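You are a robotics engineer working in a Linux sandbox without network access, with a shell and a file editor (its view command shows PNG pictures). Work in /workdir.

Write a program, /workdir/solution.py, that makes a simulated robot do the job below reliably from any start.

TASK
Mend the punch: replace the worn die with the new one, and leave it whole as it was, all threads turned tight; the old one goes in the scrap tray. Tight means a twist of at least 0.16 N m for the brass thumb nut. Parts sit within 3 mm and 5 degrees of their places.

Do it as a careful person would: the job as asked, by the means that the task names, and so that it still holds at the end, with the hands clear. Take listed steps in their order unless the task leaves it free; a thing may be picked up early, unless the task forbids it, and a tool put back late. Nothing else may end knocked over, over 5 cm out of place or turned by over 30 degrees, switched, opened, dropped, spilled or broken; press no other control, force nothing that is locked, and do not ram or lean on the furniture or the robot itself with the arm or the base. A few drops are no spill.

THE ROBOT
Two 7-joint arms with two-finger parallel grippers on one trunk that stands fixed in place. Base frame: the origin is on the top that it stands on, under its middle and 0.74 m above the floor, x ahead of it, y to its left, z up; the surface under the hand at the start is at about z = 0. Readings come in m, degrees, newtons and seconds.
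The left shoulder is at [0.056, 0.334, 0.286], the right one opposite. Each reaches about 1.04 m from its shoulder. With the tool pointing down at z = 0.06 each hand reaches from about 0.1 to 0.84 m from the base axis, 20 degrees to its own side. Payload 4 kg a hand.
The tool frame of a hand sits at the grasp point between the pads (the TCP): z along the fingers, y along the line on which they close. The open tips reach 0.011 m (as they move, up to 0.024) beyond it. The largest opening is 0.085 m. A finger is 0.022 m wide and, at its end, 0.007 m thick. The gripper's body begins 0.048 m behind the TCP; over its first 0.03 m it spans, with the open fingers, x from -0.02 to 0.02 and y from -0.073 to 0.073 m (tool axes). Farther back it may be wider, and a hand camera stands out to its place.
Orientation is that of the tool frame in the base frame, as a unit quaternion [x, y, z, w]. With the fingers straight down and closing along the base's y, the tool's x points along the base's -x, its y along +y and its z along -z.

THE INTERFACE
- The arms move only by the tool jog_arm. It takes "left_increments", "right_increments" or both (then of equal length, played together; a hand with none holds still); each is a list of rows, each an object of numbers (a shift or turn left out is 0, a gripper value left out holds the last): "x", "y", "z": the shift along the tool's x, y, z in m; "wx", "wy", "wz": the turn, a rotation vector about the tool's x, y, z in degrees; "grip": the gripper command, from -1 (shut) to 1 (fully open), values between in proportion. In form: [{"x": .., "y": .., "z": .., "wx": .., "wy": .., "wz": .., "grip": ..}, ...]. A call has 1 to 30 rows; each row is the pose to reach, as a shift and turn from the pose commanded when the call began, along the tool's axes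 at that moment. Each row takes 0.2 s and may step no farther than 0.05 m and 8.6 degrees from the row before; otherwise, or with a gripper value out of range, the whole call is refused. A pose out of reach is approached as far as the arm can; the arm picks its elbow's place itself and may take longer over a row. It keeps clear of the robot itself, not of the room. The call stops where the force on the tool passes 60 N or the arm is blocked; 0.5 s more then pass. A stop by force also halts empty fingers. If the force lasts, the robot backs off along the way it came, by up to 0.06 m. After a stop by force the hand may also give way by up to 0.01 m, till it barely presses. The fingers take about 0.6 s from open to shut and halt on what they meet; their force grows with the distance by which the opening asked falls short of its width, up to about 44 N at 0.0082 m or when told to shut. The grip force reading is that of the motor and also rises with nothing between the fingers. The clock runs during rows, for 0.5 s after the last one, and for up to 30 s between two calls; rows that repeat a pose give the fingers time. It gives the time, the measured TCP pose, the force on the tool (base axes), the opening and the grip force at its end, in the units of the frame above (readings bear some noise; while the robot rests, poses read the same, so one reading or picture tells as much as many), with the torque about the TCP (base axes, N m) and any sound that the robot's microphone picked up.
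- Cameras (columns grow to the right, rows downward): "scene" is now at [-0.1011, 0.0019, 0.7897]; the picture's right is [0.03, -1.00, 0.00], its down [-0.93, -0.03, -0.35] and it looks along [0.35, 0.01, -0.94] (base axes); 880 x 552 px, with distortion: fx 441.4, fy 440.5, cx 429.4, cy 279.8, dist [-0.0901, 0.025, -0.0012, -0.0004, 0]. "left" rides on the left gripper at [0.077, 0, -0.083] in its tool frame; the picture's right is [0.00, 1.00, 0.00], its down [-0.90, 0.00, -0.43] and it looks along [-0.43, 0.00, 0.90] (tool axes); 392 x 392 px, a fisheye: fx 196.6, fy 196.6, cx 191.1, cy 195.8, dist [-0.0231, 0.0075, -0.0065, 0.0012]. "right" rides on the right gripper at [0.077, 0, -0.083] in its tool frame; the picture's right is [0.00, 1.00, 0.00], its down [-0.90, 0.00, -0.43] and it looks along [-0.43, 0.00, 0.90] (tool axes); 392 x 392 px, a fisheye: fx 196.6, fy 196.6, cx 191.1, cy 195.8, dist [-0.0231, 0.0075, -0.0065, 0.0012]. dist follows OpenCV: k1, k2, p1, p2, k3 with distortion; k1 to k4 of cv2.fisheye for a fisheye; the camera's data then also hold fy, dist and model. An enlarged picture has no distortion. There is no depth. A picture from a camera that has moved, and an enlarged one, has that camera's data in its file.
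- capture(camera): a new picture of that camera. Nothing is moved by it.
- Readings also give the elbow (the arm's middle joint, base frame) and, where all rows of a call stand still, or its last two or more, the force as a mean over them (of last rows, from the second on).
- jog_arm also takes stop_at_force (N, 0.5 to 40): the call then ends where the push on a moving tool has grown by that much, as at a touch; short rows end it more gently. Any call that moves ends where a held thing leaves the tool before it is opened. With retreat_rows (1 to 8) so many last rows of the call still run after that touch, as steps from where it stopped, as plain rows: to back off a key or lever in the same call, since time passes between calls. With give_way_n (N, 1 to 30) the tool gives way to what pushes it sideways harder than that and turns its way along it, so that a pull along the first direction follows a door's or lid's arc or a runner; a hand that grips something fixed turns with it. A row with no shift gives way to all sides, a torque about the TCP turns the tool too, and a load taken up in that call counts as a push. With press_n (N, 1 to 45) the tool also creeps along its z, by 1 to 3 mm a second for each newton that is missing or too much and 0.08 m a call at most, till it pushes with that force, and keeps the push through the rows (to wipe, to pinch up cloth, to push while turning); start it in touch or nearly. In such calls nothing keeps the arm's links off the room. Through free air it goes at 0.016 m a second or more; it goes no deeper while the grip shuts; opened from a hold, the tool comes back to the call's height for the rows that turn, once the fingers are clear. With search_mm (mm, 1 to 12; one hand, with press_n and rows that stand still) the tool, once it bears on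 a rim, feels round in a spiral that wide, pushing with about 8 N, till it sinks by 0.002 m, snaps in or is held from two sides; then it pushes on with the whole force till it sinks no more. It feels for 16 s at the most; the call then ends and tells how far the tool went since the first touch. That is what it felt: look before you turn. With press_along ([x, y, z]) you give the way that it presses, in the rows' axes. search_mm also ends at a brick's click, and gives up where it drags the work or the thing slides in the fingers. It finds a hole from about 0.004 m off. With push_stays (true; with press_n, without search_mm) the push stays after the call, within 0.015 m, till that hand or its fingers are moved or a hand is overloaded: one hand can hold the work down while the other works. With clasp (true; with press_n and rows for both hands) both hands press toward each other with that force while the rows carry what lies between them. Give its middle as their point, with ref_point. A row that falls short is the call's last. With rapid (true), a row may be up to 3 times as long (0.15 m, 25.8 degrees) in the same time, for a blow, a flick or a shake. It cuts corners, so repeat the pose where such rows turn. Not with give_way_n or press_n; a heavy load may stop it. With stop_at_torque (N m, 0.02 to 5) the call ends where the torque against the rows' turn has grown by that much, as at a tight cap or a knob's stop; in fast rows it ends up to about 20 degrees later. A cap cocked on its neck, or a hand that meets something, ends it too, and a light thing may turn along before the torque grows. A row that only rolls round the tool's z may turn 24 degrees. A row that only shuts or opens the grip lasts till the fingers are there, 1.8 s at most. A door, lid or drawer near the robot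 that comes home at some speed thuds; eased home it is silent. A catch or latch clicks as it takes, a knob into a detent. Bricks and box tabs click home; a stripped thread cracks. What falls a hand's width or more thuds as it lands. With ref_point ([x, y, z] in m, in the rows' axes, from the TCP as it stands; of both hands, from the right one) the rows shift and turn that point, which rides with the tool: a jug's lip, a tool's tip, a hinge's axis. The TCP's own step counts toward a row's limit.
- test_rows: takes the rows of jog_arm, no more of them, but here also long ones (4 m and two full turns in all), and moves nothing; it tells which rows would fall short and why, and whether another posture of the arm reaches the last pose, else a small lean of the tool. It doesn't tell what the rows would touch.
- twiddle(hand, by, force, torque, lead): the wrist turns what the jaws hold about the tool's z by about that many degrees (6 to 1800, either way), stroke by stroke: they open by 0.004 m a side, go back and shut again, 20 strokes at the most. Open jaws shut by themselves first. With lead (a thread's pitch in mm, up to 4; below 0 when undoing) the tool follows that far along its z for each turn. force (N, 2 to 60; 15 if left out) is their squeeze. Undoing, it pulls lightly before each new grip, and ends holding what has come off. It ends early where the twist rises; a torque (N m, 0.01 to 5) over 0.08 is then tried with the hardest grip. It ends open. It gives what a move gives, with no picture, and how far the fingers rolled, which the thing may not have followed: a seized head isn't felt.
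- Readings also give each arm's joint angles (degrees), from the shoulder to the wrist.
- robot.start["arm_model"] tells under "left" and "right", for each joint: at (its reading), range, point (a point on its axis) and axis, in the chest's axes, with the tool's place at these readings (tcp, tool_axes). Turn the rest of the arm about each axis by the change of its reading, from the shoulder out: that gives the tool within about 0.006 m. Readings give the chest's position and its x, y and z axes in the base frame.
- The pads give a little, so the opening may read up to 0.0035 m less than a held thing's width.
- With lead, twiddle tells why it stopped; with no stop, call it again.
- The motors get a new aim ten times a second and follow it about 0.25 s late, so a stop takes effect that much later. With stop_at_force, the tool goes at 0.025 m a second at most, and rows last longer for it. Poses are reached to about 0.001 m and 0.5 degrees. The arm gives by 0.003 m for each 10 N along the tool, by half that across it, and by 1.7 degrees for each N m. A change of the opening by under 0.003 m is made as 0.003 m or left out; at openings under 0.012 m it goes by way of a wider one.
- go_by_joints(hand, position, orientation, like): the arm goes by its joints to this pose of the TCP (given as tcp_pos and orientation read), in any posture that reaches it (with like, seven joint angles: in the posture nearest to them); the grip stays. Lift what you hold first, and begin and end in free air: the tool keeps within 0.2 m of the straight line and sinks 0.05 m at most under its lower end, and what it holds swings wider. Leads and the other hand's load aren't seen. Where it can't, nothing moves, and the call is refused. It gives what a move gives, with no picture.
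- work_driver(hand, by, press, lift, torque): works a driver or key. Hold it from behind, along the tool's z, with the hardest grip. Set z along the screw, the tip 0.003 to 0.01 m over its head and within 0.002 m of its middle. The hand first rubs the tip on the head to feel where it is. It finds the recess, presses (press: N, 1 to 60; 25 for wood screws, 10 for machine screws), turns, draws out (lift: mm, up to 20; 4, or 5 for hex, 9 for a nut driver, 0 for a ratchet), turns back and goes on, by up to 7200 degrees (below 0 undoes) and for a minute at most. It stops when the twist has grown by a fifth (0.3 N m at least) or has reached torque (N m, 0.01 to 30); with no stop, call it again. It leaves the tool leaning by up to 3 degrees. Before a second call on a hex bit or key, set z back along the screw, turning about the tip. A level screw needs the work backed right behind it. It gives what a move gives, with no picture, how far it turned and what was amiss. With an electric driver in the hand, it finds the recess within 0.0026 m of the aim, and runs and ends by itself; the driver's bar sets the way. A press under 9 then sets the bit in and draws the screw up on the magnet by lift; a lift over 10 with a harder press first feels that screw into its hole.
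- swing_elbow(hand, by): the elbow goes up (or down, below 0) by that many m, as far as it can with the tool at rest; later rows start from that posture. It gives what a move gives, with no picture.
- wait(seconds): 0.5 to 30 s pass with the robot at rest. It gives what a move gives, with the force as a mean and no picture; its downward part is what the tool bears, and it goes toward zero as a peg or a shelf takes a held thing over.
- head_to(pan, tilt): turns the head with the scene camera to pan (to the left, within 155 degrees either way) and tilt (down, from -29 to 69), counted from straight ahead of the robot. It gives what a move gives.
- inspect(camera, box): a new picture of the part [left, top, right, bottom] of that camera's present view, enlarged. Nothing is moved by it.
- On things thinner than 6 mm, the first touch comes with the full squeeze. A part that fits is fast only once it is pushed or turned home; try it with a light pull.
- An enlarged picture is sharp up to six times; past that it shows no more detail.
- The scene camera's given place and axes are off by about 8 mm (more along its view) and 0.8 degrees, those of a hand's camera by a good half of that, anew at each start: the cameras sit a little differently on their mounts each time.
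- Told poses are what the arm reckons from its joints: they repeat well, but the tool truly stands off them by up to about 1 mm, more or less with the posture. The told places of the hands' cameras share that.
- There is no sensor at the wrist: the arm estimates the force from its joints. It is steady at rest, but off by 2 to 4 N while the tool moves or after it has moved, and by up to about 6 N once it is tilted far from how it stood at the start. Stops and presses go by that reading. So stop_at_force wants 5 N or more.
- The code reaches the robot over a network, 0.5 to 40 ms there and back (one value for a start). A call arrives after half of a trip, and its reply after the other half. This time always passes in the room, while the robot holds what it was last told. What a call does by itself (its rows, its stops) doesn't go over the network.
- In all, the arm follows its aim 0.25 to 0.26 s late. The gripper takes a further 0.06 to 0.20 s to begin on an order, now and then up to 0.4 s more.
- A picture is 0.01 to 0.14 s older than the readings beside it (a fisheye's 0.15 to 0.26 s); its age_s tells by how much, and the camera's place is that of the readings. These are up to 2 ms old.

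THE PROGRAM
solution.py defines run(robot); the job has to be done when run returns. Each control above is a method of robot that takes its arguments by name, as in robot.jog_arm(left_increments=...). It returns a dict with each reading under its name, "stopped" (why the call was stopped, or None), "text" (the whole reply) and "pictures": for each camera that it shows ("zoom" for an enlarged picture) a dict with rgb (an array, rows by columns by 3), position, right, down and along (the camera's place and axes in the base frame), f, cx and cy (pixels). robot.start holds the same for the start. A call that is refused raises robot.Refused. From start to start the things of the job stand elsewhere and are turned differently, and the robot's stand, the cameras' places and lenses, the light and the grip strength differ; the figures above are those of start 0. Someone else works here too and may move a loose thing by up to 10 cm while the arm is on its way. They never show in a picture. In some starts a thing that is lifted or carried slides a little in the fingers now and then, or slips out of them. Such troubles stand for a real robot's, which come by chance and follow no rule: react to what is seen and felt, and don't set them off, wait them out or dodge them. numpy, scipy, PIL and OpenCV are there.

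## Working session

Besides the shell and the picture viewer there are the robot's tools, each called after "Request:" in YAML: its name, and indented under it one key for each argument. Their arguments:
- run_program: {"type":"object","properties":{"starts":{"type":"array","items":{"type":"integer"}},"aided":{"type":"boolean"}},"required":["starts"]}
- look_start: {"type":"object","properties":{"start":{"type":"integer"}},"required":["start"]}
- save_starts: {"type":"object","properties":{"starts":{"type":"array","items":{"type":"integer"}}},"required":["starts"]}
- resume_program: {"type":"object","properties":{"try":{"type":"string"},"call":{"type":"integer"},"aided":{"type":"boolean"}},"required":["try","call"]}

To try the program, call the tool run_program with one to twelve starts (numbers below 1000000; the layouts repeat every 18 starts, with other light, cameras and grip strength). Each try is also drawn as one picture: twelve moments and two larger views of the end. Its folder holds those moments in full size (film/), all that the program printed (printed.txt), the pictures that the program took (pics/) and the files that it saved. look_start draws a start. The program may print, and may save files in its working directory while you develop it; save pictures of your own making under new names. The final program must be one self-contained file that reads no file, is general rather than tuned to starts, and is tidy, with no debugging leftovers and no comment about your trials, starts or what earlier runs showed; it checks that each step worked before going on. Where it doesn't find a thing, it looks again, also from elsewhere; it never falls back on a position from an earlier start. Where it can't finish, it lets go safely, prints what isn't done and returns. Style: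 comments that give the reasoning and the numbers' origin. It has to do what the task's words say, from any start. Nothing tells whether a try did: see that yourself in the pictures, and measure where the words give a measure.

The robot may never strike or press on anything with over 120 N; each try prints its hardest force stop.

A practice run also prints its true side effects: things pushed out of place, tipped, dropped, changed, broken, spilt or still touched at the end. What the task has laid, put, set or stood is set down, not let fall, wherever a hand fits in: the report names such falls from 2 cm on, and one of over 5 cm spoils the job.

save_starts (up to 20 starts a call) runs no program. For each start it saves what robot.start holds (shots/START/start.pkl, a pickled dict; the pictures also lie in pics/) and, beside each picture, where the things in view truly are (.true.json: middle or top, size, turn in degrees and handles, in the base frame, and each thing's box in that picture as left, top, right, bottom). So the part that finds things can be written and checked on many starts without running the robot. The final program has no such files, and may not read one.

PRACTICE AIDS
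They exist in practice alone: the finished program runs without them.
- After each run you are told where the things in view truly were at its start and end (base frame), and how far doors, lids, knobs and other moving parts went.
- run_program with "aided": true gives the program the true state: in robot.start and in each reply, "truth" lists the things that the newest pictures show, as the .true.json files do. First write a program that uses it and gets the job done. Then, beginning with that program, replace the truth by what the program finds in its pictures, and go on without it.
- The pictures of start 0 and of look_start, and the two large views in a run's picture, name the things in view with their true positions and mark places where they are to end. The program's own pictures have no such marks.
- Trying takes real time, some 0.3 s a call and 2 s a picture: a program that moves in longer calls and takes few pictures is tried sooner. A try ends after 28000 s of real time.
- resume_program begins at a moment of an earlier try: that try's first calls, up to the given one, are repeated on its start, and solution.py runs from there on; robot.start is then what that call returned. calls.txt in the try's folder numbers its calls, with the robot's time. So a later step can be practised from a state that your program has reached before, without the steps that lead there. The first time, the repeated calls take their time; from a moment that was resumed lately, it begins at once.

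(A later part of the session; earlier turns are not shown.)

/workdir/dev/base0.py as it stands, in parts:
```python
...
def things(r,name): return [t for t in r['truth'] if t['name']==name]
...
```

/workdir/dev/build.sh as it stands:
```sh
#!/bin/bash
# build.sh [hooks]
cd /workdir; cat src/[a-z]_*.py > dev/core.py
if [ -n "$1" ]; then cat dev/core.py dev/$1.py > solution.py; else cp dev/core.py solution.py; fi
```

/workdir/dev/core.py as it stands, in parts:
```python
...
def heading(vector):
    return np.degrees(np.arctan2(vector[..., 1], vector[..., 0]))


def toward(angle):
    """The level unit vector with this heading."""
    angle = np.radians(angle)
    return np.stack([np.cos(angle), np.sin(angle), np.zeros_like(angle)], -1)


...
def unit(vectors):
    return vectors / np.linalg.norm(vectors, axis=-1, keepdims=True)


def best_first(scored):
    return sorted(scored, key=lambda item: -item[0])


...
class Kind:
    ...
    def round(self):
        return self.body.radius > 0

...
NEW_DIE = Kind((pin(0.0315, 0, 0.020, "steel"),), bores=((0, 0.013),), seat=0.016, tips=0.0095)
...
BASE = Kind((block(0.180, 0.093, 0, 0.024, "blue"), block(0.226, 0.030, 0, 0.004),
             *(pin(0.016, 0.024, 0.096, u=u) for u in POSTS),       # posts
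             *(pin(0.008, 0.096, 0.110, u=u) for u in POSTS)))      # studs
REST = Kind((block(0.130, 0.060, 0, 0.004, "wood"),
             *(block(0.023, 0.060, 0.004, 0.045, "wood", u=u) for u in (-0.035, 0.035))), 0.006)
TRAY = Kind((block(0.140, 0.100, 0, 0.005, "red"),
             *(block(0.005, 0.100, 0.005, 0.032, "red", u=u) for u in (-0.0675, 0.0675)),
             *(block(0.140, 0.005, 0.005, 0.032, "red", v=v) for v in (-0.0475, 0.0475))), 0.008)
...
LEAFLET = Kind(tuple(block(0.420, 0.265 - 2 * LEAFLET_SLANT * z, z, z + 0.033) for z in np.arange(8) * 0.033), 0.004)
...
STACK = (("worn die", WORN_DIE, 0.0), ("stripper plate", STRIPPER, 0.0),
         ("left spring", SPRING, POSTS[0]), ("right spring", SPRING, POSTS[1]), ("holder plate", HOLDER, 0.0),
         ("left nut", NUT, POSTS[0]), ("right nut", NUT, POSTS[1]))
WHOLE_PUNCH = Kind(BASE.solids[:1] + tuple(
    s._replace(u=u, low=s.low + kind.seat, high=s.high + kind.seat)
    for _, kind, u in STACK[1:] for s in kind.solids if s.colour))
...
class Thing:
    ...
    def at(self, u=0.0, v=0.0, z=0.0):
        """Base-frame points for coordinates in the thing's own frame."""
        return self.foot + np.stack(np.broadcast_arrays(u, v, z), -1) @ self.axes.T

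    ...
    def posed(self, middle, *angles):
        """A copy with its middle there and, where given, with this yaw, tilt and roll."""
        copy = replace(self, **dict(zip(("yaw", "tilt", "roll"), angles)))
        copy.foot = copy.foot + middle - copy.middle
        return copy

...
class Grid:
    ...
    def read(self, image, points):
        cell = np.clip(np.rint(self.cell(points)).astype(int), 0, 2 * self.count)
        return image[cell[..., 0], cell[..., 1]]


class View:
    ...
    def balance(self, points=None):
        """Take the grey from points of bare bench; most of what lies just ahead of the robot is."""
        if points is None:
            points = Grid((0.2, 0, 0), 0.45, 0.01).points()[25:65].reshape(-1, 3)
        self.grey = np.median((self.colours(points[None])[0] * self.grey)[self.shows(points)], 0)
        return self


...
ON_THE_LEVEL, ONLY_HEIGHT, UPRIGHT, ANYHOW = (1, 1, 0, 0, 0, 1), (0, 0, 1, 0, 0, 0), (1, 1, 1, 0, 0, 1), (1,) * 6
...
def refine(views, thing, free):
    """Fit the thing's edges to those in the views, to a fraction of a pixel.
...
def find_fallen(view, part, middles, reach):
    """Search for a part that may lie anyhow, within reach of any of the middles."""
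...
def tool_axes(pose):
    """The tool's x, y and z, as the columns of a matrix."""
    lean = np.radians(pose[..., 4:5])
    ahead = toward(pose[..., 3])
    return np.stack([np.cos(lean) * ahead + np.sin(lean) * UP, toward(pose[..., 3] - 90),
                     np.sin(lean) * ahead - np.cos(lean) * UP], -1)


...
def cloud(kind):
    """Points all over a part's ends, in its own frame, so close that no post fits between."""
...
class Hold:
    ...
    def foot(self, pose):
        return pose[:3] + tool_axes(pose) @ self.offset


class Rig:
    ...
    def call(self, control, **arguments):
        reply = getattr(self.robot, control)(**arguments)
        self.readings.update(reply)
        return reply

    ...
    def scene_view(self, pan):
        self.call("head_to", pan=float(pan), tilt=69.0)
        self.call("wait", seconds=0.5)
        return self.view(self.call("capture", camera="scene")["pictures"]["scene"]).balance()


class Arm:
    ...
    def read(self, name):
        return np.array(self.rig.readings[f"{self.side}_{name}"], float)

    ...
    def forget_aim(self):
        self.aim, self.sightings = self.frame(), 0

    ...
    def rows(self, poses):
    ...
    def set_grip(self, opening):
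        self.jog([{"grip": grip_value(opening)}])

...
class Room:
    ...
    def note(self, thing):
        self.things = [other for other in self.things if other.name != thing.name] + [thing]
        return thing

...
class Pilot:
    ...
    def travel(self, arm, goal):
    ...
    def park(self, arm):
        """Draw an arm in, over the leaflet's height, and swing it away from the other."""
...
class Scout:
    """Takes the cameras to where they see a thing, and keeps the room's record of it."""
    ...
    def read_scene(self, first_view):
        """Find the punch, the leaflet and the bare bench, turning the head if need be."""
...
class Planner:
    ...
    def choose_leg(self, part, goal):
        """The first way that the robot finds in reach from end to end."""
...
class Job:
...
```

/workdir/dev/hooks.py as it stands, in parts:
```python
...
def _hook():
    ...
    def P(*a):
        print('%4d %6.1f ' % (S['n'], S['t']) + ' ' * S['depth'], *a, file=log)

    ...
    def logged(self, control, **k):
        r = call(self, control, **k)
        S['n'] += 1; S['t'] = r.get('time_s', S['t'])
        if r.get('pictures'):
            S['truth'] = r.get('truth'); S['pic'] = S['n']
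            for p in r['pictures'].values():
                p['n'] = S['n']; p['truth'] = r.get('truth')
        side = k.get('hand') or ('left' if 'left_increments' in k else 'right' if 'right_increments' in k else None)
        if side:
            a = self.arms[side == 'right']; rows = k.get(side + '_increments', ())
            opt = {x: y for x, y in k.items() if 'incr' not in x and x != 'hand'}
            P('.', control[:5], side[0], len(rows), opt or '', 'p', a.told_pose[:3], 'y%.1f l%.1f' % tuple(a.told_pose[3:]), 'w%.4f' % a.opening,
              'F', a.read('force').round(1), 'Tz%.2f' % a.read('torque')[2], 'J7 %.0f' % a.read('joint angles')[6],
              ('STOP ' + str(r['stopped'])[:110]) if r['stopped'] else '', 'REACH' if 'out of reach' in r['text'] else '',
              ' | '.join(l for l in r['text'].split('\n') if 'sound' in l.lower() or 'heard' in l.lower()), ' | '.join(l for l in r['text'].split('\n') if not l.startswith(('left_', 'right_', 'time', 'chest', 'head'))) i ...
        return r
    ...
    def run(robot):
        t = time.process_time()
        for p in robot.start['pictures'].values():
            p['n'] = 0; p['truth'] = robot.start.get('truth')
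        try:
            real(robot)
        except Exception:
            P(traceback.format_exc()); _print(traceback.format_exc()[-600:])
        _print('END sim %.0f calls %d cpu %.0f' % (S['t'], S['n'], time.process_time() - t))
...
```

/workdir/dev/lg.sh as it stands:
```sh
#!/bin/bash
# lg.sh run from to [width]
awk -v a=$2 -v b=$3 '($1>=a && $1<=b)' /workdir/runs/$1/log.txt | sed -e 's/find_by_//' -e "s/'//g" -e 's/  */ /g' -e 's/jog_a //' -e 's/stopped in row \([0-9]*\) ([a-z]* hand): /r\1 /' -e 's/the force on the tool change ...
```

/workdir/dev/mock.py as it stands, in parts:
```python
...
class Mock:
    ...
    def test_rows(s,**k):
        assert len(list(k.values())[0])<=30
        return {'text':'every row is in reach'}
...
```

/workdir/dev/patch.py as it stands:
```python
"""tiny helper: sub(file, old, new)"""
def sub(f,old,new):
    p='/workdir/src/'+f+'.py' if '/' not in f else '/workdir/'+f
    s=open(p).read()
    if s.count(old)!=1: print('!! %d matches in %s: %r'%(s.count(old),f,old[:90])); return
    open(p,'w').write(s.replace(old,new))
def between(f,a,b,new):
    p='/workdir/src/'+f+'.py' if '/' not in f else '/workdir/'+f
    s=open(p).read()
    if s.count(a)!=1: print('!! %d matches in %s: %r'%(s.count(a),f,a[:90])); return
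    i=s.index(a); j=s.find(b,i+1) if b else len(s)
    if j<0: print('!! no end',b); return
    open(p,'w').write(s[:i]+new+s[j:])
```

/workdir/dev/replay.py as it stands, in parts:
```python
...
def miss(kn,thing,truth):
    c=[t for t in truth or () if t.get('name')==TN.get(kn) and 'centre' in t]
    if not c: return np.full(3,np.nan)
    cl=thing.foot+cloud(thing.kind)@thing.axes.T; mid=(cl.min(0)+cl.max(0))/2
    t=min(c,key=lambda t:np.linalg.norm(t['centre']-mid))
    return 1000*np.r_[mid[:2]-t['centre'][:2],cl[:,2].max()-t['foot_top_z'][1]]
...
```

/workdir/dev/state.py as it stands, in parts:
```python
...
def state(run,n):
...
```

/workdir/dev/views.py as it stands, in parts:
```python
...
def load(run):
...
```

View /tmp/m.png

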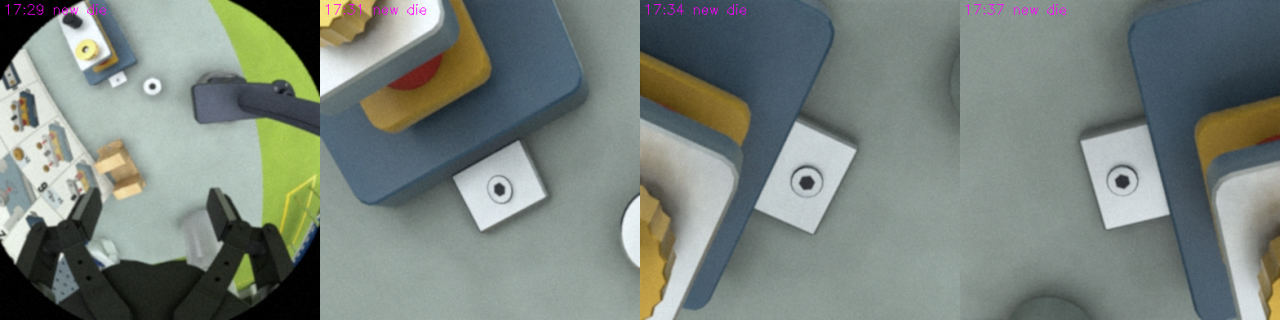

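```bash
cd /workdir && cat > dev/exam.py <<'E'
"""replay the joint fits of Scout.examine"""
import sys,re,glob
sys.path.insert(0,'/workdir/dev')
from replay import *
def groups(run):
    G=[];cur=None
    for l in open(f'/workdir/runs/{run}/log.txt'):
        if '> examine' in l: cur=[]
        elif 'EXAMINED' in l: G.append(cur); cur=None
        elif cur is not None and 'find_fallen' in l: cur.append(int(l.split('pic')[1].split()[0]))
    R={r['n']:r for r in load(run) if r['f']=='find_fallen'}
    return [[R[n] for n in g] for g in G]
if __name__=='__main__':
  for run in sys.argv[1:]:
    for g in groups(run):
        views=[];starts=[];single=[]
        for r in g:
            f=find_fallen(r['view'],r['thing'],*r['args']); single.append(round(float(f[0][0]),2) if f else 0)
            f=[s for sc,s in f if sc>.45][:5]
            if f: views.append(r['view']); starts+=[s.posed(s.middle+a*unit(s.middle-r['view'].eye)) for s in f for a in np.linspace(-.012,.012,5)]
        fits=best_first(refine(views,s,ANYHOW) for s in starts)
        if not fits: print(run,g[0]['n'],single); continue
        sc,s=fits[0]
        up=refine(views,s.posed(s.middle,s.yaw,0,0),UPRIGHT)
        print(run[4:],g[0]['n'],g[0]['name'],single,'joint %.2f'%sc,'tipped',s.tipped,'low %.1f'%(1000*s.at(*cloud(s.kind).T)[:,2].min()),miss(g[0]['kind'],s,g[-1]['pic']['truth']).round(1),'| up %.2f z %.1f'%(up[0],up[1].foot[2]*1000))
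E
export OMP_NUM_THREADS=1; (python3 dev/exam.py 016_start{1,2,3,4,5,6} > /tmp/a.txt 2>&1 & python3 dev/exam.py 016_start{7,11,12,13,15,17} > /tmp/b.txt 2>&1; wait); cat /tmp/a.txt /tmp/b.txt
```

```text
start1 30 new die [0.96, 0.94, 0.87] joint 0.73 tipped 6 low -1.9 [0.9 0.8 1.5] | up 0.61 z -3.3
start2 32 new die [0.94, 0.89, 0.87] joint 0.78 tipped 4 low -1.4 [ 0.7 -0.1  1. ] | up 0.68 z -0.5
start3 30 new die [0.96, 0.89, 0.87] joint 0.85 tipped 5 low -1.6 [-1.   0.1  1.2] | up 0.72 z -0.9
start3 288 holder plate [0.73, 0.73, 0.61] joint 0.60 tipped 66 low 0.2 [ -0.2  -0.3 -11.6] | up 0.25 z 17.7
start3 312 holder plate [0.96, 0.89, 0.91] joint 0.91 tipped 0 low 8.6 [0.1 0.1 0.6] | up 0.89 z 46.6
start4 30 new die [0.99, 0.88, 0.9] joint 0.82 tipped 5 low -1.3 [-0.4  0.5  1.3] | up 0.70 z -0.8
start5 29 new die [0.99, 0.91, 0.9] joint 0.79 tipped 4 low -1.0 [ 1.7 -0.6  1. ] | up 0.65 z -0.7
start5 223 worn die [0.95, 0.96, 0.97] joint 0.70 tipped 2 low 1.6 [-4.4 -1.9  2.8] | up 0.66 z 2.3
start6 30 new die [0.97, 0.89, 0.89] joint 0.85 tipped 6 low -1.7 [-0.1 -0.2  1.7] | up 0.70 z -0.9
start7 30 new die [0.97, 0.9, 0.88] joint 0.84 tipped 5 low -1.9 [ 0.1 -0.4  0.7] | up 0.72 z -0.5
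start11 30 new die [0.96, 0.88, 0.91] joint 0.85 tipped 5 low -1.7 [0.4 0.6 1.1] | up 0.71 z -1.0
start12 31 new die [0.97, 0.91, 0.86] joint 0.72 tipped 9 low -1.1 [-0.3  1.1  3.5] | up 0.61 z 0.7
start12 207 new die [0.99, 0.92, 0.9] joint 0.75 tipped 4 low 0.3 [-0.2  0.9  2.2] | up 0.54 z 1.1
start13 31 new die [0.99, 0.98, 0.88] joint 0.68 tipped 7 low -0.8 [ 0.3 -0.6  2.9] | up 0.64 z -0.1
start15 30 new die [0.98, 0.9, 0.94] joint 0.81 tipped 6 low -2.9 [-1.6  0.6  0.2] | up 0.72 z -2.2
start17 31 new die [0.93, 0.89, 0.93] joint 0.69 tipped 85 low -12.9 [ 60.5 -27.1  -1.1] | up 0.32 z -11.7
```

```bash
cd /workdir && dev/lg.sh 016_start5 172 232 190 | grep -v "> " | sed -e 's/ w0\.[0-9]*//' -e 's/Tz[-0-9.]* //'
```

```text
 172 405.9 . l 1 p [0.2542 0.1258 0.0235] y0.1 l0.3 F [ 0.6 2. -0.9] J7 -5 
 173 407.1 . l 3 p [0.2545 0.1264 0.0733] y0.1 l-0.1 F [-0.4 2.2 -0.3] J7 -15 
 175 408.1 SEE edges pic 175 stripper plate scores [0.97, 0.31, 0.30] at [0.2546 0.1259 0. ] moved mm [-0. -0. 0.] dyaw 0.0 miss mm [ 0.6 -0.1] top 0.0 tilt 0/0 yaw 0.2
 175 408.1 LEG left 0 pick [ 0.1997 -0.2476 0.0489 285. 0. ] put [ 0.3834 -0.4343 0.0404 -57. 24. ] onto scrap tray
 176 409.4 . l 1 p [0.2545 0.1264 0.0733] y0.1 l-0.1 F [-0.1 2.2 -0.2] J7 -15 
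 177 413.2 . l 16 p [ 0.1987 -0.2479 0.0992] y-75.2 l0.2 F [ 1. 0.7 -1.1] J7 7 
 179 414.3 SEE edges pic 179 worn die scores [0.91, 0.41] at [ 0.1994 -0.2474 0.016 ] moved mm [-0.3 0.2 0. ] dyaw 0.0 miss mm [ 0.4 -0.4] top 0.0 tilt 0/0
 180 415.4 . l 2 p [ 0.1989 -0.2472 0.0771] y-75.2 l0.2 F [ 1.2 0.9 -0.4] J7 7 
 181 417.2 . l 6 {stop_at_force: 10} p [ 0.1996 -0.2477 0.0489] y-75.2 l0.2 F [0.2 1.3 0.3] J7 7 
 182 418.8 . l 1 p [ 0.1995 -0.2477 0.0491] y-75.2 l0.2 F [0.1 1.6 0.6] J7 7 
 183 420.2 . l 4 p [ 0.1993 -0.248 0.0757] y-75.2 l0.2 F [-0.8 0.4 -2.2] J7 7 
 184 424.4 . l 18 p [ 0.3829 -0.4334 0.1308] y-56.9 l24.0 F [-0.5 0.6 -1.6] J7 -8 
 186 425.5 SEE colour pic 186 scrap tray scores [0.50] at [ 0.3997 -0.4636 0. ] moved mm [-4. 2. 0.] dyaw -1.0 miss mm [-0.3 1.4] top -0.0 tilt 0/0 yaw 1.0
 187 427.6 . l 7 p [ 0.3836 -0.4341 0.0741] y-56.9 l24.0 F [ 1.8 1.5 -1.8] J7 -8 
 188 430.6 . l 12 {stop_at_force: 8} p [ 0.3858 -0.4371 0.0393] y-56.9 l25.0 F [1.1 0.2 5.7] J7 -7 
 189 431.7 . l 3 p [ 0.3835 -0.4339 0.0757] y-56.9 l24.1 F [ 0.6 2.1 -3. ] J7 -8 
 189 431.7 ! Trouble in set_down: the worn die finds no footing
 189 431.7 PRINT the worn die finds no footing; trying again
 189 431.7 LEG left 0 pick None put [ 0.38 -0.216 0.0329 225. 0. ] onto None
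 190 436.8 . l 19 p [ 0.38 -0.2155 0.0719] y225.4 l-0.2 F [-0.1 1. -1.7] J7 76 
 191 439.7 . l 13 {stop_at_force: 8} p [ 0.3804 -0.2162 0.0355] y224.9 l-0.2 F [-0.4 2.5 0.3] J7 77 STOP r12 touch 
 192 440.8 . l 1 p [ 0.3804 -0.2162 0.0355] y224.9 l-0.2 F [-0.4 2.2 0.4] J7 77 
 193 442.0 . l 3 p [ 0.3804 -0.2149 0.086 ] y224.9 l-0.2 F [-1.1 1.3 -0.7] J7 76 
 195 443.0 SEE edges pic 195 worn die scores [0.92, 0.40, 0.28] at [ 0.3804 -0.2157 0. ] moved mm [-0.4 0.1 0. ] dyaw 0.0 miss mm [1.4 0.3] top 0.0 tilt 0/0
 196 448.0 . l 19 p [0.2726 0.1172 0.3602] y-44.8 l-0.3 F [ 0. 1.4 -2.4] J7 -1 
 196 448.0 LEG right 0 pick [ 0.3804 -0.2157 0.0329 90. 0. ] put [ 0.4156 -0.4891 0.0379 -58. 0. ] onto scrap tray
 197 453.0 . r 21 p [ 0.3061 -0.2435 0.2196] y20.0 l-0.2 F [-0.3 -0.7 0.2] J7 1 
 200 456.4 . r 8 p [ 0.3224 -0.2058 0.19 ] y-10.1 l-0.1 F [-2.3 -0.8 1.1] J7 -38 
 202 457.4 SEE edges pic 202 worn die scores [0.97, 0.48] at [ 0.3774 -0.2107 0. ] moved mm [-3.1 5. 0. ] dyaw 0.0 miss mm [-1.6 5.3] top 0.0 tilt 0/0
 203 459.7 . r 7 p [ 0.3518 -0.1957 0.0751] y-30.1 l0.1 F [-0.9 -1.3 0.9] J7 -60 
 205 460.7 SEE edges pic 205 worn die scores [] NONE; guess miss mm [ 8.4 -23.7] top 0.0 tilt 0/0
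 206 463.7 . r 11 p [ 0.3495 -0.2216 0.0752] y20.0 l0.2 F [-0.2 -0.4 0.8] J7 -20 
 208 464.7 SEE edges pic 208 worn die scores [] NONE; guess miss mm [ 8.4 -23.7] top 0.0 tilt 0/0
 209 468.5 . r 15 p [ 0.3826 -0.2403 0.0751] y99.9 l0.2 F [-0.3 -1.1 0.2] J7 44 
 211 469.6 SEE edges pic 211 worn die scores [] NONE; guess miss mm [ 8.4 -23.7] top 0.0 tilt 0/0
 212 472.2 . r 9 p [ 0.397 -0.2334 0.19 ] y129.9 l-0.1 F [ 0. 0.4 -0.2] J7 81 
 213 474.8 . swing r 0 {by: 0.3} p [ 0.3971 -0.2334 0.19 ] y129.9 l-0.1 F [-1. -0.6 0.4] J7 110 REACH 
 215 475.8 SEE edges pic 215 worn die scores [] NONE; guess miss mm [ 8.4 -23.7] top 0.0 tilt 0/0
 215 475.8 ! Lost in calibrate: the right cameras pictures of the worn die do not agree
 215 475.8 ! Lost in take: the right cameras pictures of the worn die do not agree
 215 475.8 PRINT the right cameras pictures of the worn die do not agree; trying again
 216 477.0 . r 1 p [ 0.3971 -0.2334 0.1899] y129.9 l-0.1 F [-0.9 -0.6 0.4] J7 110 
 217 478.0 . r 2 p [ 0.3966 -0.2335 0.2207] y129.9 l-0.2 F [-1.1 -0.4 -0.2] J7 111 
 219 483.5 . r 11 p [ 0.3637 -0.2893 0.2199] y80.0 l0.2 F [-0.1 -0.1 -0.3] J7 72 
 221 484.5 SEE find_fallen pic 221 worn die scores [0.96, 0.80, 0.79] at [ 0.3635 -0.1889 0.0055] moved mm [-13.8 21.8 5.5] dyaw -225.0 miss mm [-5.3 -1.7] top 5.8 tilt 1/0
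 223 488.1 SEE find_fallen pic 223 worn die scores [0.95, 0.95, 0.94] at [ 0.364 -0.189 0.0027] moved mm [-13.3 21.7 2.7] dyaw -224.9 miss mm [-4.9 -2. ] top 2.8 tilt 0/0
 224 493.6 . r 21 p [ 0.3638 -0.1889 0.1594] y-39.9 l-0.2 F [-1.3 -0.1 0.1] J7 -58 
 226 494.6 SEE find_fallen pic 226 worn die scores [0.96, 0.96, 0.93] at [ 0.3698 -0.1806 -0.0016] moved mm [-7.6 30.1 -1.6] dyaw -224.9 miss mm [0.5 6.7] top -1.1 tilt 2/0
 227 500.3 . r 22 p [ 0.3638 -0.1889 0.1594] y90.0 l-0.2 F [-1.2 -0.6 0.3] J7 60 
 229 501.3 SEE find_fallen pic 229 worn die scores [0.97, 0.95, 0.91] at [ 0.3649 -0.1898 -0.0016] moved mm [-12.4 20.9 -1.6] dyaw -224.9 miss mm [-4.1 -3.1] top -1.1 tilt 2/0
 229 501.3 EXAMINED [ 0.3646 -0.1889 0.01 ] ypr -2 0 0 miss mm [-4.4 -1.9] top 0.0 tilt 0/0
 229 501.3 LEG right 0 pick [ 0.3646 -0.1889 0.0329 345. 0. ] put [ 0.4156 -0.4891 0.0379 -58. 0. ] onto scrap tray
 230 506.6 . r 7 p [ 0.3371 -0.2642 0.22 ] y69.9 l-0.1 F [-1.6 -0.4 0.2] J7 56 
```

```bash
cd /workdir && dev/lg.sh 016_start15 240 268 230 | grep -v "> \|no way" | sed -e 's/ w0\.[0-9]*//' -e 's/Tz[-0-9.]* //'; grep -c test_rows runs/016_*/calls.txt; grep "jog_a.*REACH" runs/016_*/log.txt | sed 's/  */ /g' | cut -c1-170
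```

```text
 240 525.6 . r 3 p [ 0.1662 -0.5602 0.0877] y-60.9 l0.2 F [ 1.5 1. -1.6] J7 48 
 242 526.6 SEE edges pic 242 worn die scores [0.89] at [ 0.1655 -0.5606 0.005 ] moved mm [-0.4 -0.4 0. ] dyaw 0.0 miss mm [-0.5 -0.6] top 0.0 tilt 0/0
 243 530.3 . r 11 p [ 0.0591 -0.6301 0.3606] y-89.8 l0.1 F [ 1.8 0.8 -1. ] J7 -13 
 243 530.3 LEG left 17 pick [ 0.2524 -0.4171 0.0351 270. 17. ] put [ 0.0689 -0.1426 0.0351 345. 17. ] onto None
 244 531.0 . l 1 p [0.0584 0.6285 0.362 ] y90.2 l0.2 F [-1.4 -2.3 0. ] J7 -16 
 245 536.2 . l 23 p [0.3881 0.2253 0.1424] y-14.0 l9.7 F [ 0.2 -2.2 -1.2] J7 -48 
 246 538.5 . l 23 p [ 0.3902 -0.0143 0.2727] y-38.9 l12.3 F [-1.7 -1.6 -2.1] J7 -51 REACH 
 247 539.4 . swing l 0 {by: 0.3} p [ 0.3904 -0.0136 0.2725] y-38.9 l12.3 F [ 0. -4.6 -1.8] J7 -50 REACH 
 247 539.4 ! Trouble in take: the left hand was stopped on its way
 247 539.4 PRINT the left hand was stopped on its way; trying again
 248 548.0 . l 27 p [0.0576 0.6286 0.3596] y90.3 l-0.1 F [ 0.7 -2. -0.7] J7 -56 
 249 550.3 . swing l 0 {by: 0.3} p [0.0584 0.6285 0.3591] y90.2 l-0.2 F [-0.3 -2.3 0.5] J7 -14 REACH 
 249 550.3 LEG right -10 pick [ 0.2547 -0.4247 0.0345 315. -10. ] put [ 0.0756 -0.1233 0.0345 60. -10. ] onto None
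 250 551.0 . r 1 p [ 0.0592 -0.63 0.3605] y-89.8 l0.1 F [ 0.9 0.5 -0.8] J7 -13 
 251 554.6 . r 15 p [ 0.2549 -0.4246 0.0854] y-45.1 l-10.1 F [ 1.6 -1.2 -0.6] J7 22 
 253 555.6 SEE edges pic 253 new die scores [0.71, 0.31, 0.19] at [ 0.2543 -0.4232 0. ] moved mm [ 1.9 -0.8 0. ] dyaw 0.0 miss mm [ 0.3 -0.2] top 0.0 tilt 0/0
 254 556.5 . r 2 p [ 0.2568 -0.4251 0.062 ] y-45.1 l-10.3 F [ 2.2 -0.3 1.5] J7 27 
 255 558.2 . r 6 {stop_at_force: 10} p [ 0.2566 -0.4251 0.0345] y-45.2 l-10.2 F [ 2. -0.5 0.9] J7 33 
 256 559.9 . r 1 p [ 0.2568 -0.425 0.0347] y-45.2 l-9.8 F [ 2.3 -0.3 1.4] J7 34 
 257 561.4 . r 5 p [ 0.2568 -0.4255 0.0733] y-45.2 l-9.8 F [ 0.2 0.4 -3.1] J7 24 
 258 566.4 . r 22 p [ 0.0762 -0.1236 0.0727] y59.9 l-10.0 F [ 2.8 1.2 -2.2] J7 -2 
 259 569.2 . r 13 {stop_at_force: 8} p [ 0.0757 -0.1233 0.0347] y59.9 l-10.0 F [2.9 0.1 1.2] J7 2 STOP r12 touch 
 260 570.1 . r 1 p [ 0.0757 -0.1234 0.0347] y59.9 l-10.0 F [2.7 0. 0.9] J7 2 
 261 571.2 . r 3 p [ 0.0764 -0.1233 0.0853] y59.9 l-9.8 F [ 1.7 -0.8 -1.5] J7 -4 
 263 572.2 SEE edges pic 263 new die scores [0.70, 0.32, 0.24] at [ 0.0734 -0.1268 0. ] moved mm [-0.9 -1.1 0. ] dyaw 0.0 miss mm [-0.6 -0.8] top 0.0 tilt 0/0
 264 578.7 . r 28 p [ 0.0605 -0.6304 0.3591] y-89.9 l-0.0 F [ 3.1 0.9 -1.2] J7 -13 
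 264 578.7 LEG left 0 pick [ 0.0734 -0.1268 0.0329 255. 0. ] put [ 0.1975 -0.2601 0.0489 267.0882 0. ] onto punch
 265 579.5 . l 1 p [0.0581 0.6284 0.3589] y90.3 l-0.2 F [-0.4 -1.9 -0.7] J7 -14 
 266 583.5 . l 17 p [0.2851 0.3091 0.0919] y-11.5 l-0.1 F [-0.7 -2.7 -0.3] J7 -46 
 267 586.0 . l 17 p [0.3006 0.0752 0.0854] y-49.8 l-0.0 F [-0.1 -3. -2.7] J7 -64 REACH 
 268 586.8 . swing l 0 {by: 0.3} p [0.3006 0.0756 0.0854] y-49.8 l0.0 F [ 0. -2.9 -2.7] J7 -64 REACH 
 268 586.8 ! Trouble in take: the left hand was stopped on its way
 268 586.8 PRINT the left hand was stopped on its way; trying again
 268 586.8 ! Stuck in move: the new die could not be moved
 268 586.8 PRINT Stopped: the new die could not be moved.
 268 586.8 PRINT Not done: new die to the punch; stripper plate to the punch; left spring to the punch; right spring to the punch; holder plate to the punch; left nut to the punch; right nut to the punch
runs/016_start1/calls.txt:29
runs/016_start11/calls.txt:27
runs/016_start12/calls.txt:31
runs/016_start13/calls.txt:28
runs/016_start15/calls.txt:147
runs/016_start17/calls.txt:20
runs/016_start2/calls.txt:28
runs/016_start3/calls.txt:36
runs/016_start4/calls.txt:27
runs/016_start5/calls.txt:47
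runs/016_start6/calls.txt:27
runs/016_start7/calls.txt:76
runs/016_start15/log.txt: 246 538.5 . jog_a l 23 p [ 0.3902 -0.0143 0.2727] y-38.9 l12.3 w0.0480 F [-1.7 -1.6 -2.1] Tz0.05 J7 -51 REACH 
runs/016_start15/log.txt: 267 586.0 . jog_a l 17 p [0.3006 0.0752 0.0854] y-49.8 l-0.0 w0.0480 F [-0.1 -3. -2.7] Tz0.02 J7 -64 REACH 
```

```bash
cd /workdir && python3 - <<'E'
import pickle,numpy as np
np.set_printoptions(precision=3,suppress=True,linewidth=200)
s=pickle.load(open('shots/15/start.pkl','rb'))
for h in('left','right'):
    for k,v in s['arm_model'][h].items(): print(h,k,np.array(v).round(3).tolist())
for n in range(18):
    s=pickle.load(open(f'shots/{n}/start.pkl','rb')); print(n,s['left_joint angles'],s['right_joint angles'])
E
grep -rh "fall short\|out of reach" runs/0{0,1[0-4]}*/printed.txt | cut -c1-260 | sed 's/[0-9.]\+/N/g' | sort | uniq -c | sort -rn | head -12
```

```text
left at [45.29, 36.65, 2.62, 38.43, -1.67, 105.08, 136.38]
left range [[-175.0, 175.0], [-126.0, 126.0], [-175.0, 175.0], [2.0, 145.0], [-175.0, 175.0], [-117.0, 117.0], [-175.0, 175.0]]
left point [[0.06, 0.33, -0.128], [0.064, 0.334, 0.0], [0.157, 0.249, 0.169], [0.241, 0.155, 0.337], [0.382, 0.012, 0.391], [0.456, -0.059, 0.418], [0.456, -0.059, 0.251]]
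left axis [[0.0, 0.0, -1.0], [0.711, 0.704, 0.0], [0.42, -0.424, 0.802], [0.684, 0.729, 0.027], [0.7, -0.666, 0.258], [0.69, 0.724, -0.001], [-0.002, 0.001, -1.0]]
      1 (N, N, N) N right hand would fall short: row N (row N: the arm would meet the robot's body; short by N m and N degrees; no clear posture reaches the last pose from here) ['stopped', 'text', 'right hand would fall short', 'truth', 'pictures'] N
      1 (N, N, N) -N right hand would fall short: row N (row N: the arm would meet the other arm; short by N m and N degrees; another posture of the arm reaches the last pose) ['stopped', 'text', 'right hand would fall short', 'truth', 'pictures'] N
      1 (N, -N, N) N right hand would fall short: row N (row N: joint N at its end (N is at the shoulder); short by N m and N degrees; no clear posture reaches the last pose from here; it does with the tool turned by [-N, N, N] degrees about 
      1 (N, -N, N) N right hand would fall short: row N (row N: joint N at its end (N is at the shoulder); short by N m and N degrees; no clear posture reaches the last pose from here; it does with the tool turned by [-N, -N, N] degrees about
      1  t N p [N, -N, N] q [N, N, -N, N] F [-N, N, -N] T [N, -N, N] w N N J [N, N, -N, N, N, N, N] stop None ['left hand out of reach, approached as far as the arm can: row N (row N: joint N,
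      1  t N p [N, -N, N] q [-N, N, -N, N] F [-N, -N, -N] T [N, N, -N] w N N J [N, N, -N, N, N, N, N] stop None ['left hand out of reach, approached as far as the arm can: row N (row N: joint N at Traceback (most recent call last):
  File "<stdin>", line 5, in <module>
numpy._core._exceptions._UFuncOutputCastingError: Cannot cast ufunc 'multiply' output from dtype('float64') to dtype('bool') with casting rule 'same_kind'
```

```bash
cd /workdir && python3 - <<'E'
import pickle,numpy as np
s=pickle.load(open('shots/15/start.pkl','rb'))
for k,v in s['arm_model']['left'].items():
    if k not in('at','range','point','axis'): print(k,v)
print(s['arm_model']['right'])
for n in range(18):
    s=pickle.load(open(f'shots/{n}/start.pkl','rb')); print(n,np.round(s['left_joint angles']).astype(int).tolist(),np.round(s['right_joint angles']).astype(int).tolist())
E
```

```text
slides [False, False, False, False, False, False, False]
tcp [0.4553, -0.0589, 0.1088]
tool_axes [[-1.0, -0.0001, 0.0023], [-0.0001, 1.0, 0.0011], [-0.0023, 0.0011, -1.0]]
{'at': [-9.92, 9.44, 31.64, 78.63, -4.93, 93.27, -139.1], 'range': [[-175.0, 175.0], [-126.0, 126.0], [-175.0, 175.0], [2.0, 145.0], [-175.0, 175.0], [-117.0, 117.0], [-175.0, 175.0]], 'point': [[0.06, -0.33, -0.1283], [0.0591, -0.3353, 0.0], [0.092, -0.3475, 0.2076], [0.1302, -0.3487, 0.4145], [0.2915, -0.4802, 0.426], [0.3716, -0.5494, 0.4321], [0.3717, -0.5494, 0.2646]], 'axis': [[0.0, 0.0, 1.0], [0.1723, 0.985, 0.0], [-0.1616, 0.0283, -0.9865], [0.6565, 0.7494, -0.0861], [-0.7542, 0.6541, -0.0575], [0.6552, 0.7555, -0.0003], [-0.0002, 0.0005, 1.0]], 'slides': [False, False, False, False, False, False, False], 'tcp': [0.3717, -0.5494, 0.1226], 'tool_axes': [[-1.0, 0.0006, -0.0002], [0.0006, 1.0, -0.0005], [0.0002, -0.0005, -1.0]]}
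0 [-44, 28, -90, 94, 28, 87, 132] [32, 16, -11, 88, 3, 76, 136]
1 [40, 50, -5, 34, 4, 96, 137] [-2, 6, 28, 85, -3, 89, -149]
2 [130, -44, 67, 102, 40, 96, 115] [21, 22, -18, 68, 7, 90, 142]
3 [50, 37, 9, 48, -5, 95, 137] [-11, 12, 28, 89, -6, 80, -141]
4 [16, 20, 56, 77, -16, 92, -142] [43, 19, -2, 83, 1, 78, 135]
5 [50, 38, 14, 35, -9, 106, 138] [-6, 22, 34, 83, -12, 79, -140]
6 [23, 19, 55, 84, -16, 85, -148] [47, 20, 2, 76, -1, 84, 134]
7 [30, 13, 61, 88, -11, 86, -149] [43, 17, 0, 80, 0, 84, 137]
8 [125, -41, 72, 85, 41, 106, 134] [35, 16, -10, 86, 3, 78, 136]
9 [132, -38, 72, 94, 36, 98, 120] [8, 21, -30, 85, 10, 77, 142]
10 [22, 16, 50, 78, -12, 91, -153] [45, 22, -2, 84, 1, 74, 133]
11 [20, 27, 56, 82, -22, 83, -144] [46, 21, 0, 79, 0, 80, 134]
12 [124, -42, 78, 95, 41, 94, 134] [45, 19, 0, 80, 0, 81, 135]
13 [30, 20, 64, 91, -18, 80, -145] [27, 24, -13, 64, 5, 92, 141]
14 [-1, 22, 39, 78, -13, 85, -141] [68, 28, 29, 63, -13, 92, 138]
15 [45, 37, 3, 38, -2, 105, 136] [-10, 9, 32, 79, -5, 93, -139]
16 [2, 12, 33, 92, -6, 78, -148] [45, 22, -2, 85, 1, 74, 133]
17 [32, 42, -8, 45, 6, 93, 142] [-7, 2, 24, 96, -1, 82, -149]
```

```bash
cd /workdir && cat > /tmp/p.py <<'E'
import sys; sys.path.insert(0,'/workdir/dev')
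from patch import *
sub('dev/hooks.py',"""'J7 %.0f' % a.read('joint angles')[6],""","""'J' + ','.join('%.0f' % j for j in a.read('joint angles')),""")
sub('dev/hooks.py',"""'REACH' if 'out of reach' in r['text'] else '',""","""'REACH' + r['text'].split('out of reach')[1].split('\\n')[0][38:200] if 'out of reach' in r['text'] else '',""")
sub('dev/hooks.py',"""        try:
            real(robot)""","""        tape = open('tape.pkl', 'wb')
        pickle.dump(robot.start, tape)

        class Taped:
            start, Refused = robot.start, robot.Refused

            def __getattr__(self, name):
                def f(**k):
                    try:
                        r = getattr(robot, name)(**k)
                    except robot.Refused as e:
                        P('REFUSED', name, str(e)[:200]); pickle.dump((name, k, str(e)), tape); raise
                    pickle.dump((name, k, r), tape); tape.flush()
                    if name == 'test_rows' and 'fall short' in r['text']:
                        P('TEST', len(list(k.values())[0]), r['text'][:260].replace('\\n', ' '))
                    return r
                return f
        try:
            real(Taped())""")
sub('dev/build.sh','''cat dev/core.py dev/$1.py > solution.py''','''cat dev/core.py $(for h in "$@"; do echo dev/$h.py; done) > solution.py''')
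E
python3 /tmp/p.py
python3 - <<'E'
import sys; sys.path.insert(0,'/workdir/dev')
from state import *
D={}
for s,n in((7,134),(15,243)):
    job,T,_=state(f'016_start{s}',n); D[s]=[(k,t.foot.round(4).tolist(),round(float(t.yaw),1)) for k,t in T.items()]
open('/workdir/dev/probe2.py','w').write('''

_D = %r


def _work(self):
    rig, room, pilot = self.rig, self.room, self.pilot
    view, punch = self.scout.read_scene(rig.view(rig.robot.start["pictures"]["scene"]).balance())
    s = 7 if punch.foot[1] > 0 else 15
    for arm in rig.arms: pilot.park(arm)
    view, punch = self.scout.read_scene(rig.scene_view(heading(punch.foot + (0.25, 0, 0))))
    K={nm:k for nm,k,u in STACK}|{'punch':BASE,'leaflet':LEAFLET,'scrap tray':TRAY,'new die':NEW_DIE,'rest':REST}
    T={nm:room.note(Thing(nm,K[nm],np.array(f),y)) for nm,f,y in _D[s]}
    room.base,room.rest,room.tray=T['punch'],T['rest'],T['scrap tray']
    room.seats={T[nm]:Thing(nm,k,room.base.at(u,0,k.seat),room.base.yaw) for nm,k,u in STACK}; room.seats[T['new die']]=room.seats[T['worn die']]
    L, R = rig.arms
    self.planner = Planner(pilot, R if s == 7 else L)
    whole = room.note(Thing('whole', WHOLE_PUNCH, room.base.foot, room.base.yaw))
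    def go(arm, *p):
        try: pilot.travel(arm, np.array(p, float))
        except Trouble as t: print(t)
    if s == 7:
        R.set_grip(.0637); go(R, .1642, .368, .1192, 144.2, 10); room.things.remove(whole)
        try: self.planner.choose_leg(T['right spring'], None)
        except Trouble as t: print(t)
        # where the robot lets the hand be, round the left pedestal
        import pickle
        room.note(whole); go(R, .26, .25, .16, 70, 0); out = []
        for ang, z, yaw, lean in product((-60, 0, 25), (.04, .1, .16, .24), range(-60, 211, 45), (0, 15)):
            far, near = (np.r_[(L.shoulder + r * toward(ang))[:2], z, yaw, lean] for r in (.2, .07))
            mid = (far + R.pose) / 2; mid[3] = (70 + yaw) / 2
            out.append((ang, z, yaw, lean, rig.robot.test_rows(right_increments=R.rows([mid, far, near]))['text']))
        pickle.dump(out, open('near.pkl', 'wb'))
    else:
        L.set_grip(.048)
        for i in range(2):
            go(L, .0734, -.1268, .083, 255, 0); pilot.park(L)
            go(L, .2524, -.4171, .14, 270, 17); pilot.park(L)
        q = Rotation.from_matrix(tool_axes(np.array([0, 0, 0, 90., 0]))).as_quat().tolist()
        r = rig.call('go_by_joints', hand='left', position=[.06, .71, .25], orientation=q, like=[-90, 15, 0, 100, 0, 65, 0]); print(r['text'][:300]); L.forget_aim()
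        for i in range(2):
            go(L, .0734, -.1268, .083, 255, 0); go(L, .06, .71, .25, 90, 0)
            go(L, .2524, -.4171, .14, 270, 17); go(L, .06, .71, .25, 90, 0)


Job.work = _work
''' % D)
E
dev/build.sh hooks probe2; python3 -c "import ast;ast.parse(open('/workdir/solution.py').read())"
```

```text
(no output)
```

Request:
run_program:
  starts: [7,15]
  aided: true

```text
start 7: the program ran to its end; ended at 45 s after 184 calls; force stops 0; side effects: none; picture: runs/017_start7/film.png
truly, at the start (base frame, m): new die middle [0.213, 0.085, 0.01], turned 53.0 degrees; yellow stripper plate middle [0.123, 0.089, 0.042], turned -80.0 degrees; red urethane spring middle [0.113, 0.146, 0.063], turned -80.0 degrees; red urethane spring middle [0.133, 0.032, 0.063], turned -80.0 degrees; punch holder plate middle [0.123, 0.089, 0.082], turned -80.0 degrees; brass thumb nut middle [0.113, 0.146, 0.104], turned -80.0 degrees; brass thumb nut middle [0.133, 0.032, 0.104], turned -80.0 degrees; scrap tray top [0.231, -0.187, 0.005], turned -80.0 degrees; leaflet middle [0.424, 0.084, 0.133], turned -92.0 degrees; red scrap tray middle [0.231, -0.187, 0.016], turned -80.0 degrees; safety goggles middle [0.371, 0.659, 0.037], turned -95.0 degrees
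truly, at the end (base frame, m): new die middle [0.213, 0.085, 0.01], turned 53.0 degrees; yellow stripper plate middle [0.123, 0.089, 0.042], turned -80.0 degrees; red urethane spring middle [0.113, 0.146, 0.063], turned -80.0 degrees; red urethane spring middle [0.133, 0.032, 0.063], turned -80.0 degrees; punch holder plate middle [0.123, 0.089, 0.082], turned -80.0 degrees; brass thumb nut middle [0.113, 0.146, 0.104], turned -80.0 degrees; brass thumb nut middle [0.133, 0.032, 0.104], turned -80.0 degrees; scrap tray top [0.231, -0.187, 0.005], turned -80.0 degrees; safety goggles middle [0.371, 0.659, 0.037], turned -95.0 degrees
9: the right hand was stopped on its way
END sim 45 calls 12 cpu 4

start 15: the program ran to its end; ended at 178 s after 52 calls; force stops 0; side effects: none; picture: runs/017_start15/film.png
truly, at the start (base frame, m): new die middle [0.254, -0.423, 0.01], turned -47.0 degrees; yellow stripper plate middle [0.199, -0.26, 0.042], turned -78.0 degrees; red urethane spring middle [0.187, -0.204, 0.063], turned -78.0 degrees; red urethane spring middle [0.21, -0.317, 0.063], turned -78.0 degrees; punch holder plate middle [0.199, -0.26, 0.082], turned -78.0 degrees; brass thumb nut middle [0.187, -0.204, 0.104], turned -78.0 degrees; brass thumb nut middle [0.21, -0.317, 0.104], turned -78.0 degrees; scrap tray top [0.166, -0.559, 0.005], turned 17.0 degrees; leaflet middle [0.421, -0.234, 0.133], turned -88.0 degrees; red scrap tray middle [0.166, -0.559, 0.016], turned 17.0 degrees
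truly, at the end (base frame, m): new die middle [0.254, -0.423, 0.01], turned -47.0 degrees; yellow stripper plate middle [0.199, -0.26, 0.042], turned -78.0 degrees; red urethane spring middle [0.187, -0.204, 0.063], turned -78.0 degrees; red urethane spring middle [0.21, -0.317, 0.063], turned -78.0 degrees; punch holder plate middle [0.199, -0.26, 0.082], turned -78.0 degrees; brass thumb nut middle [0.187, -0.204, 0.104], turned -78.0 degrees; brass thumb nut middle [0.21, -0.317, 0.104], turned -78.0 degrees; scrap tray top [0.166, -0.559, 0.005], turned 17.0 degrees; red scrap tray middle [0.166, -0.559, 0.016], turned 17.0 degrees
14: the left hand was stopped on its way
20: the left hand was stopped on its way
27: time_s: 98.9
left_tcp_pos: [0.06, 0.71, 0.2503]
left_orientation: [0.708, 0.706, 0.001, -0.001]
left_force: [0.3, -1.4, 0.4]
left_torque: [-0.09, 0.38, -0.08]
left_gripper_width: 0.0484
left_gripper_force: 0.0
left_joint angles: [-88.4, 13.1, 2.2, 102.6, -0.6, 64.2, 0.9]
left_elbow: [0.0568, 0.4252,
END sim 178 calls 45 cpu 6
```

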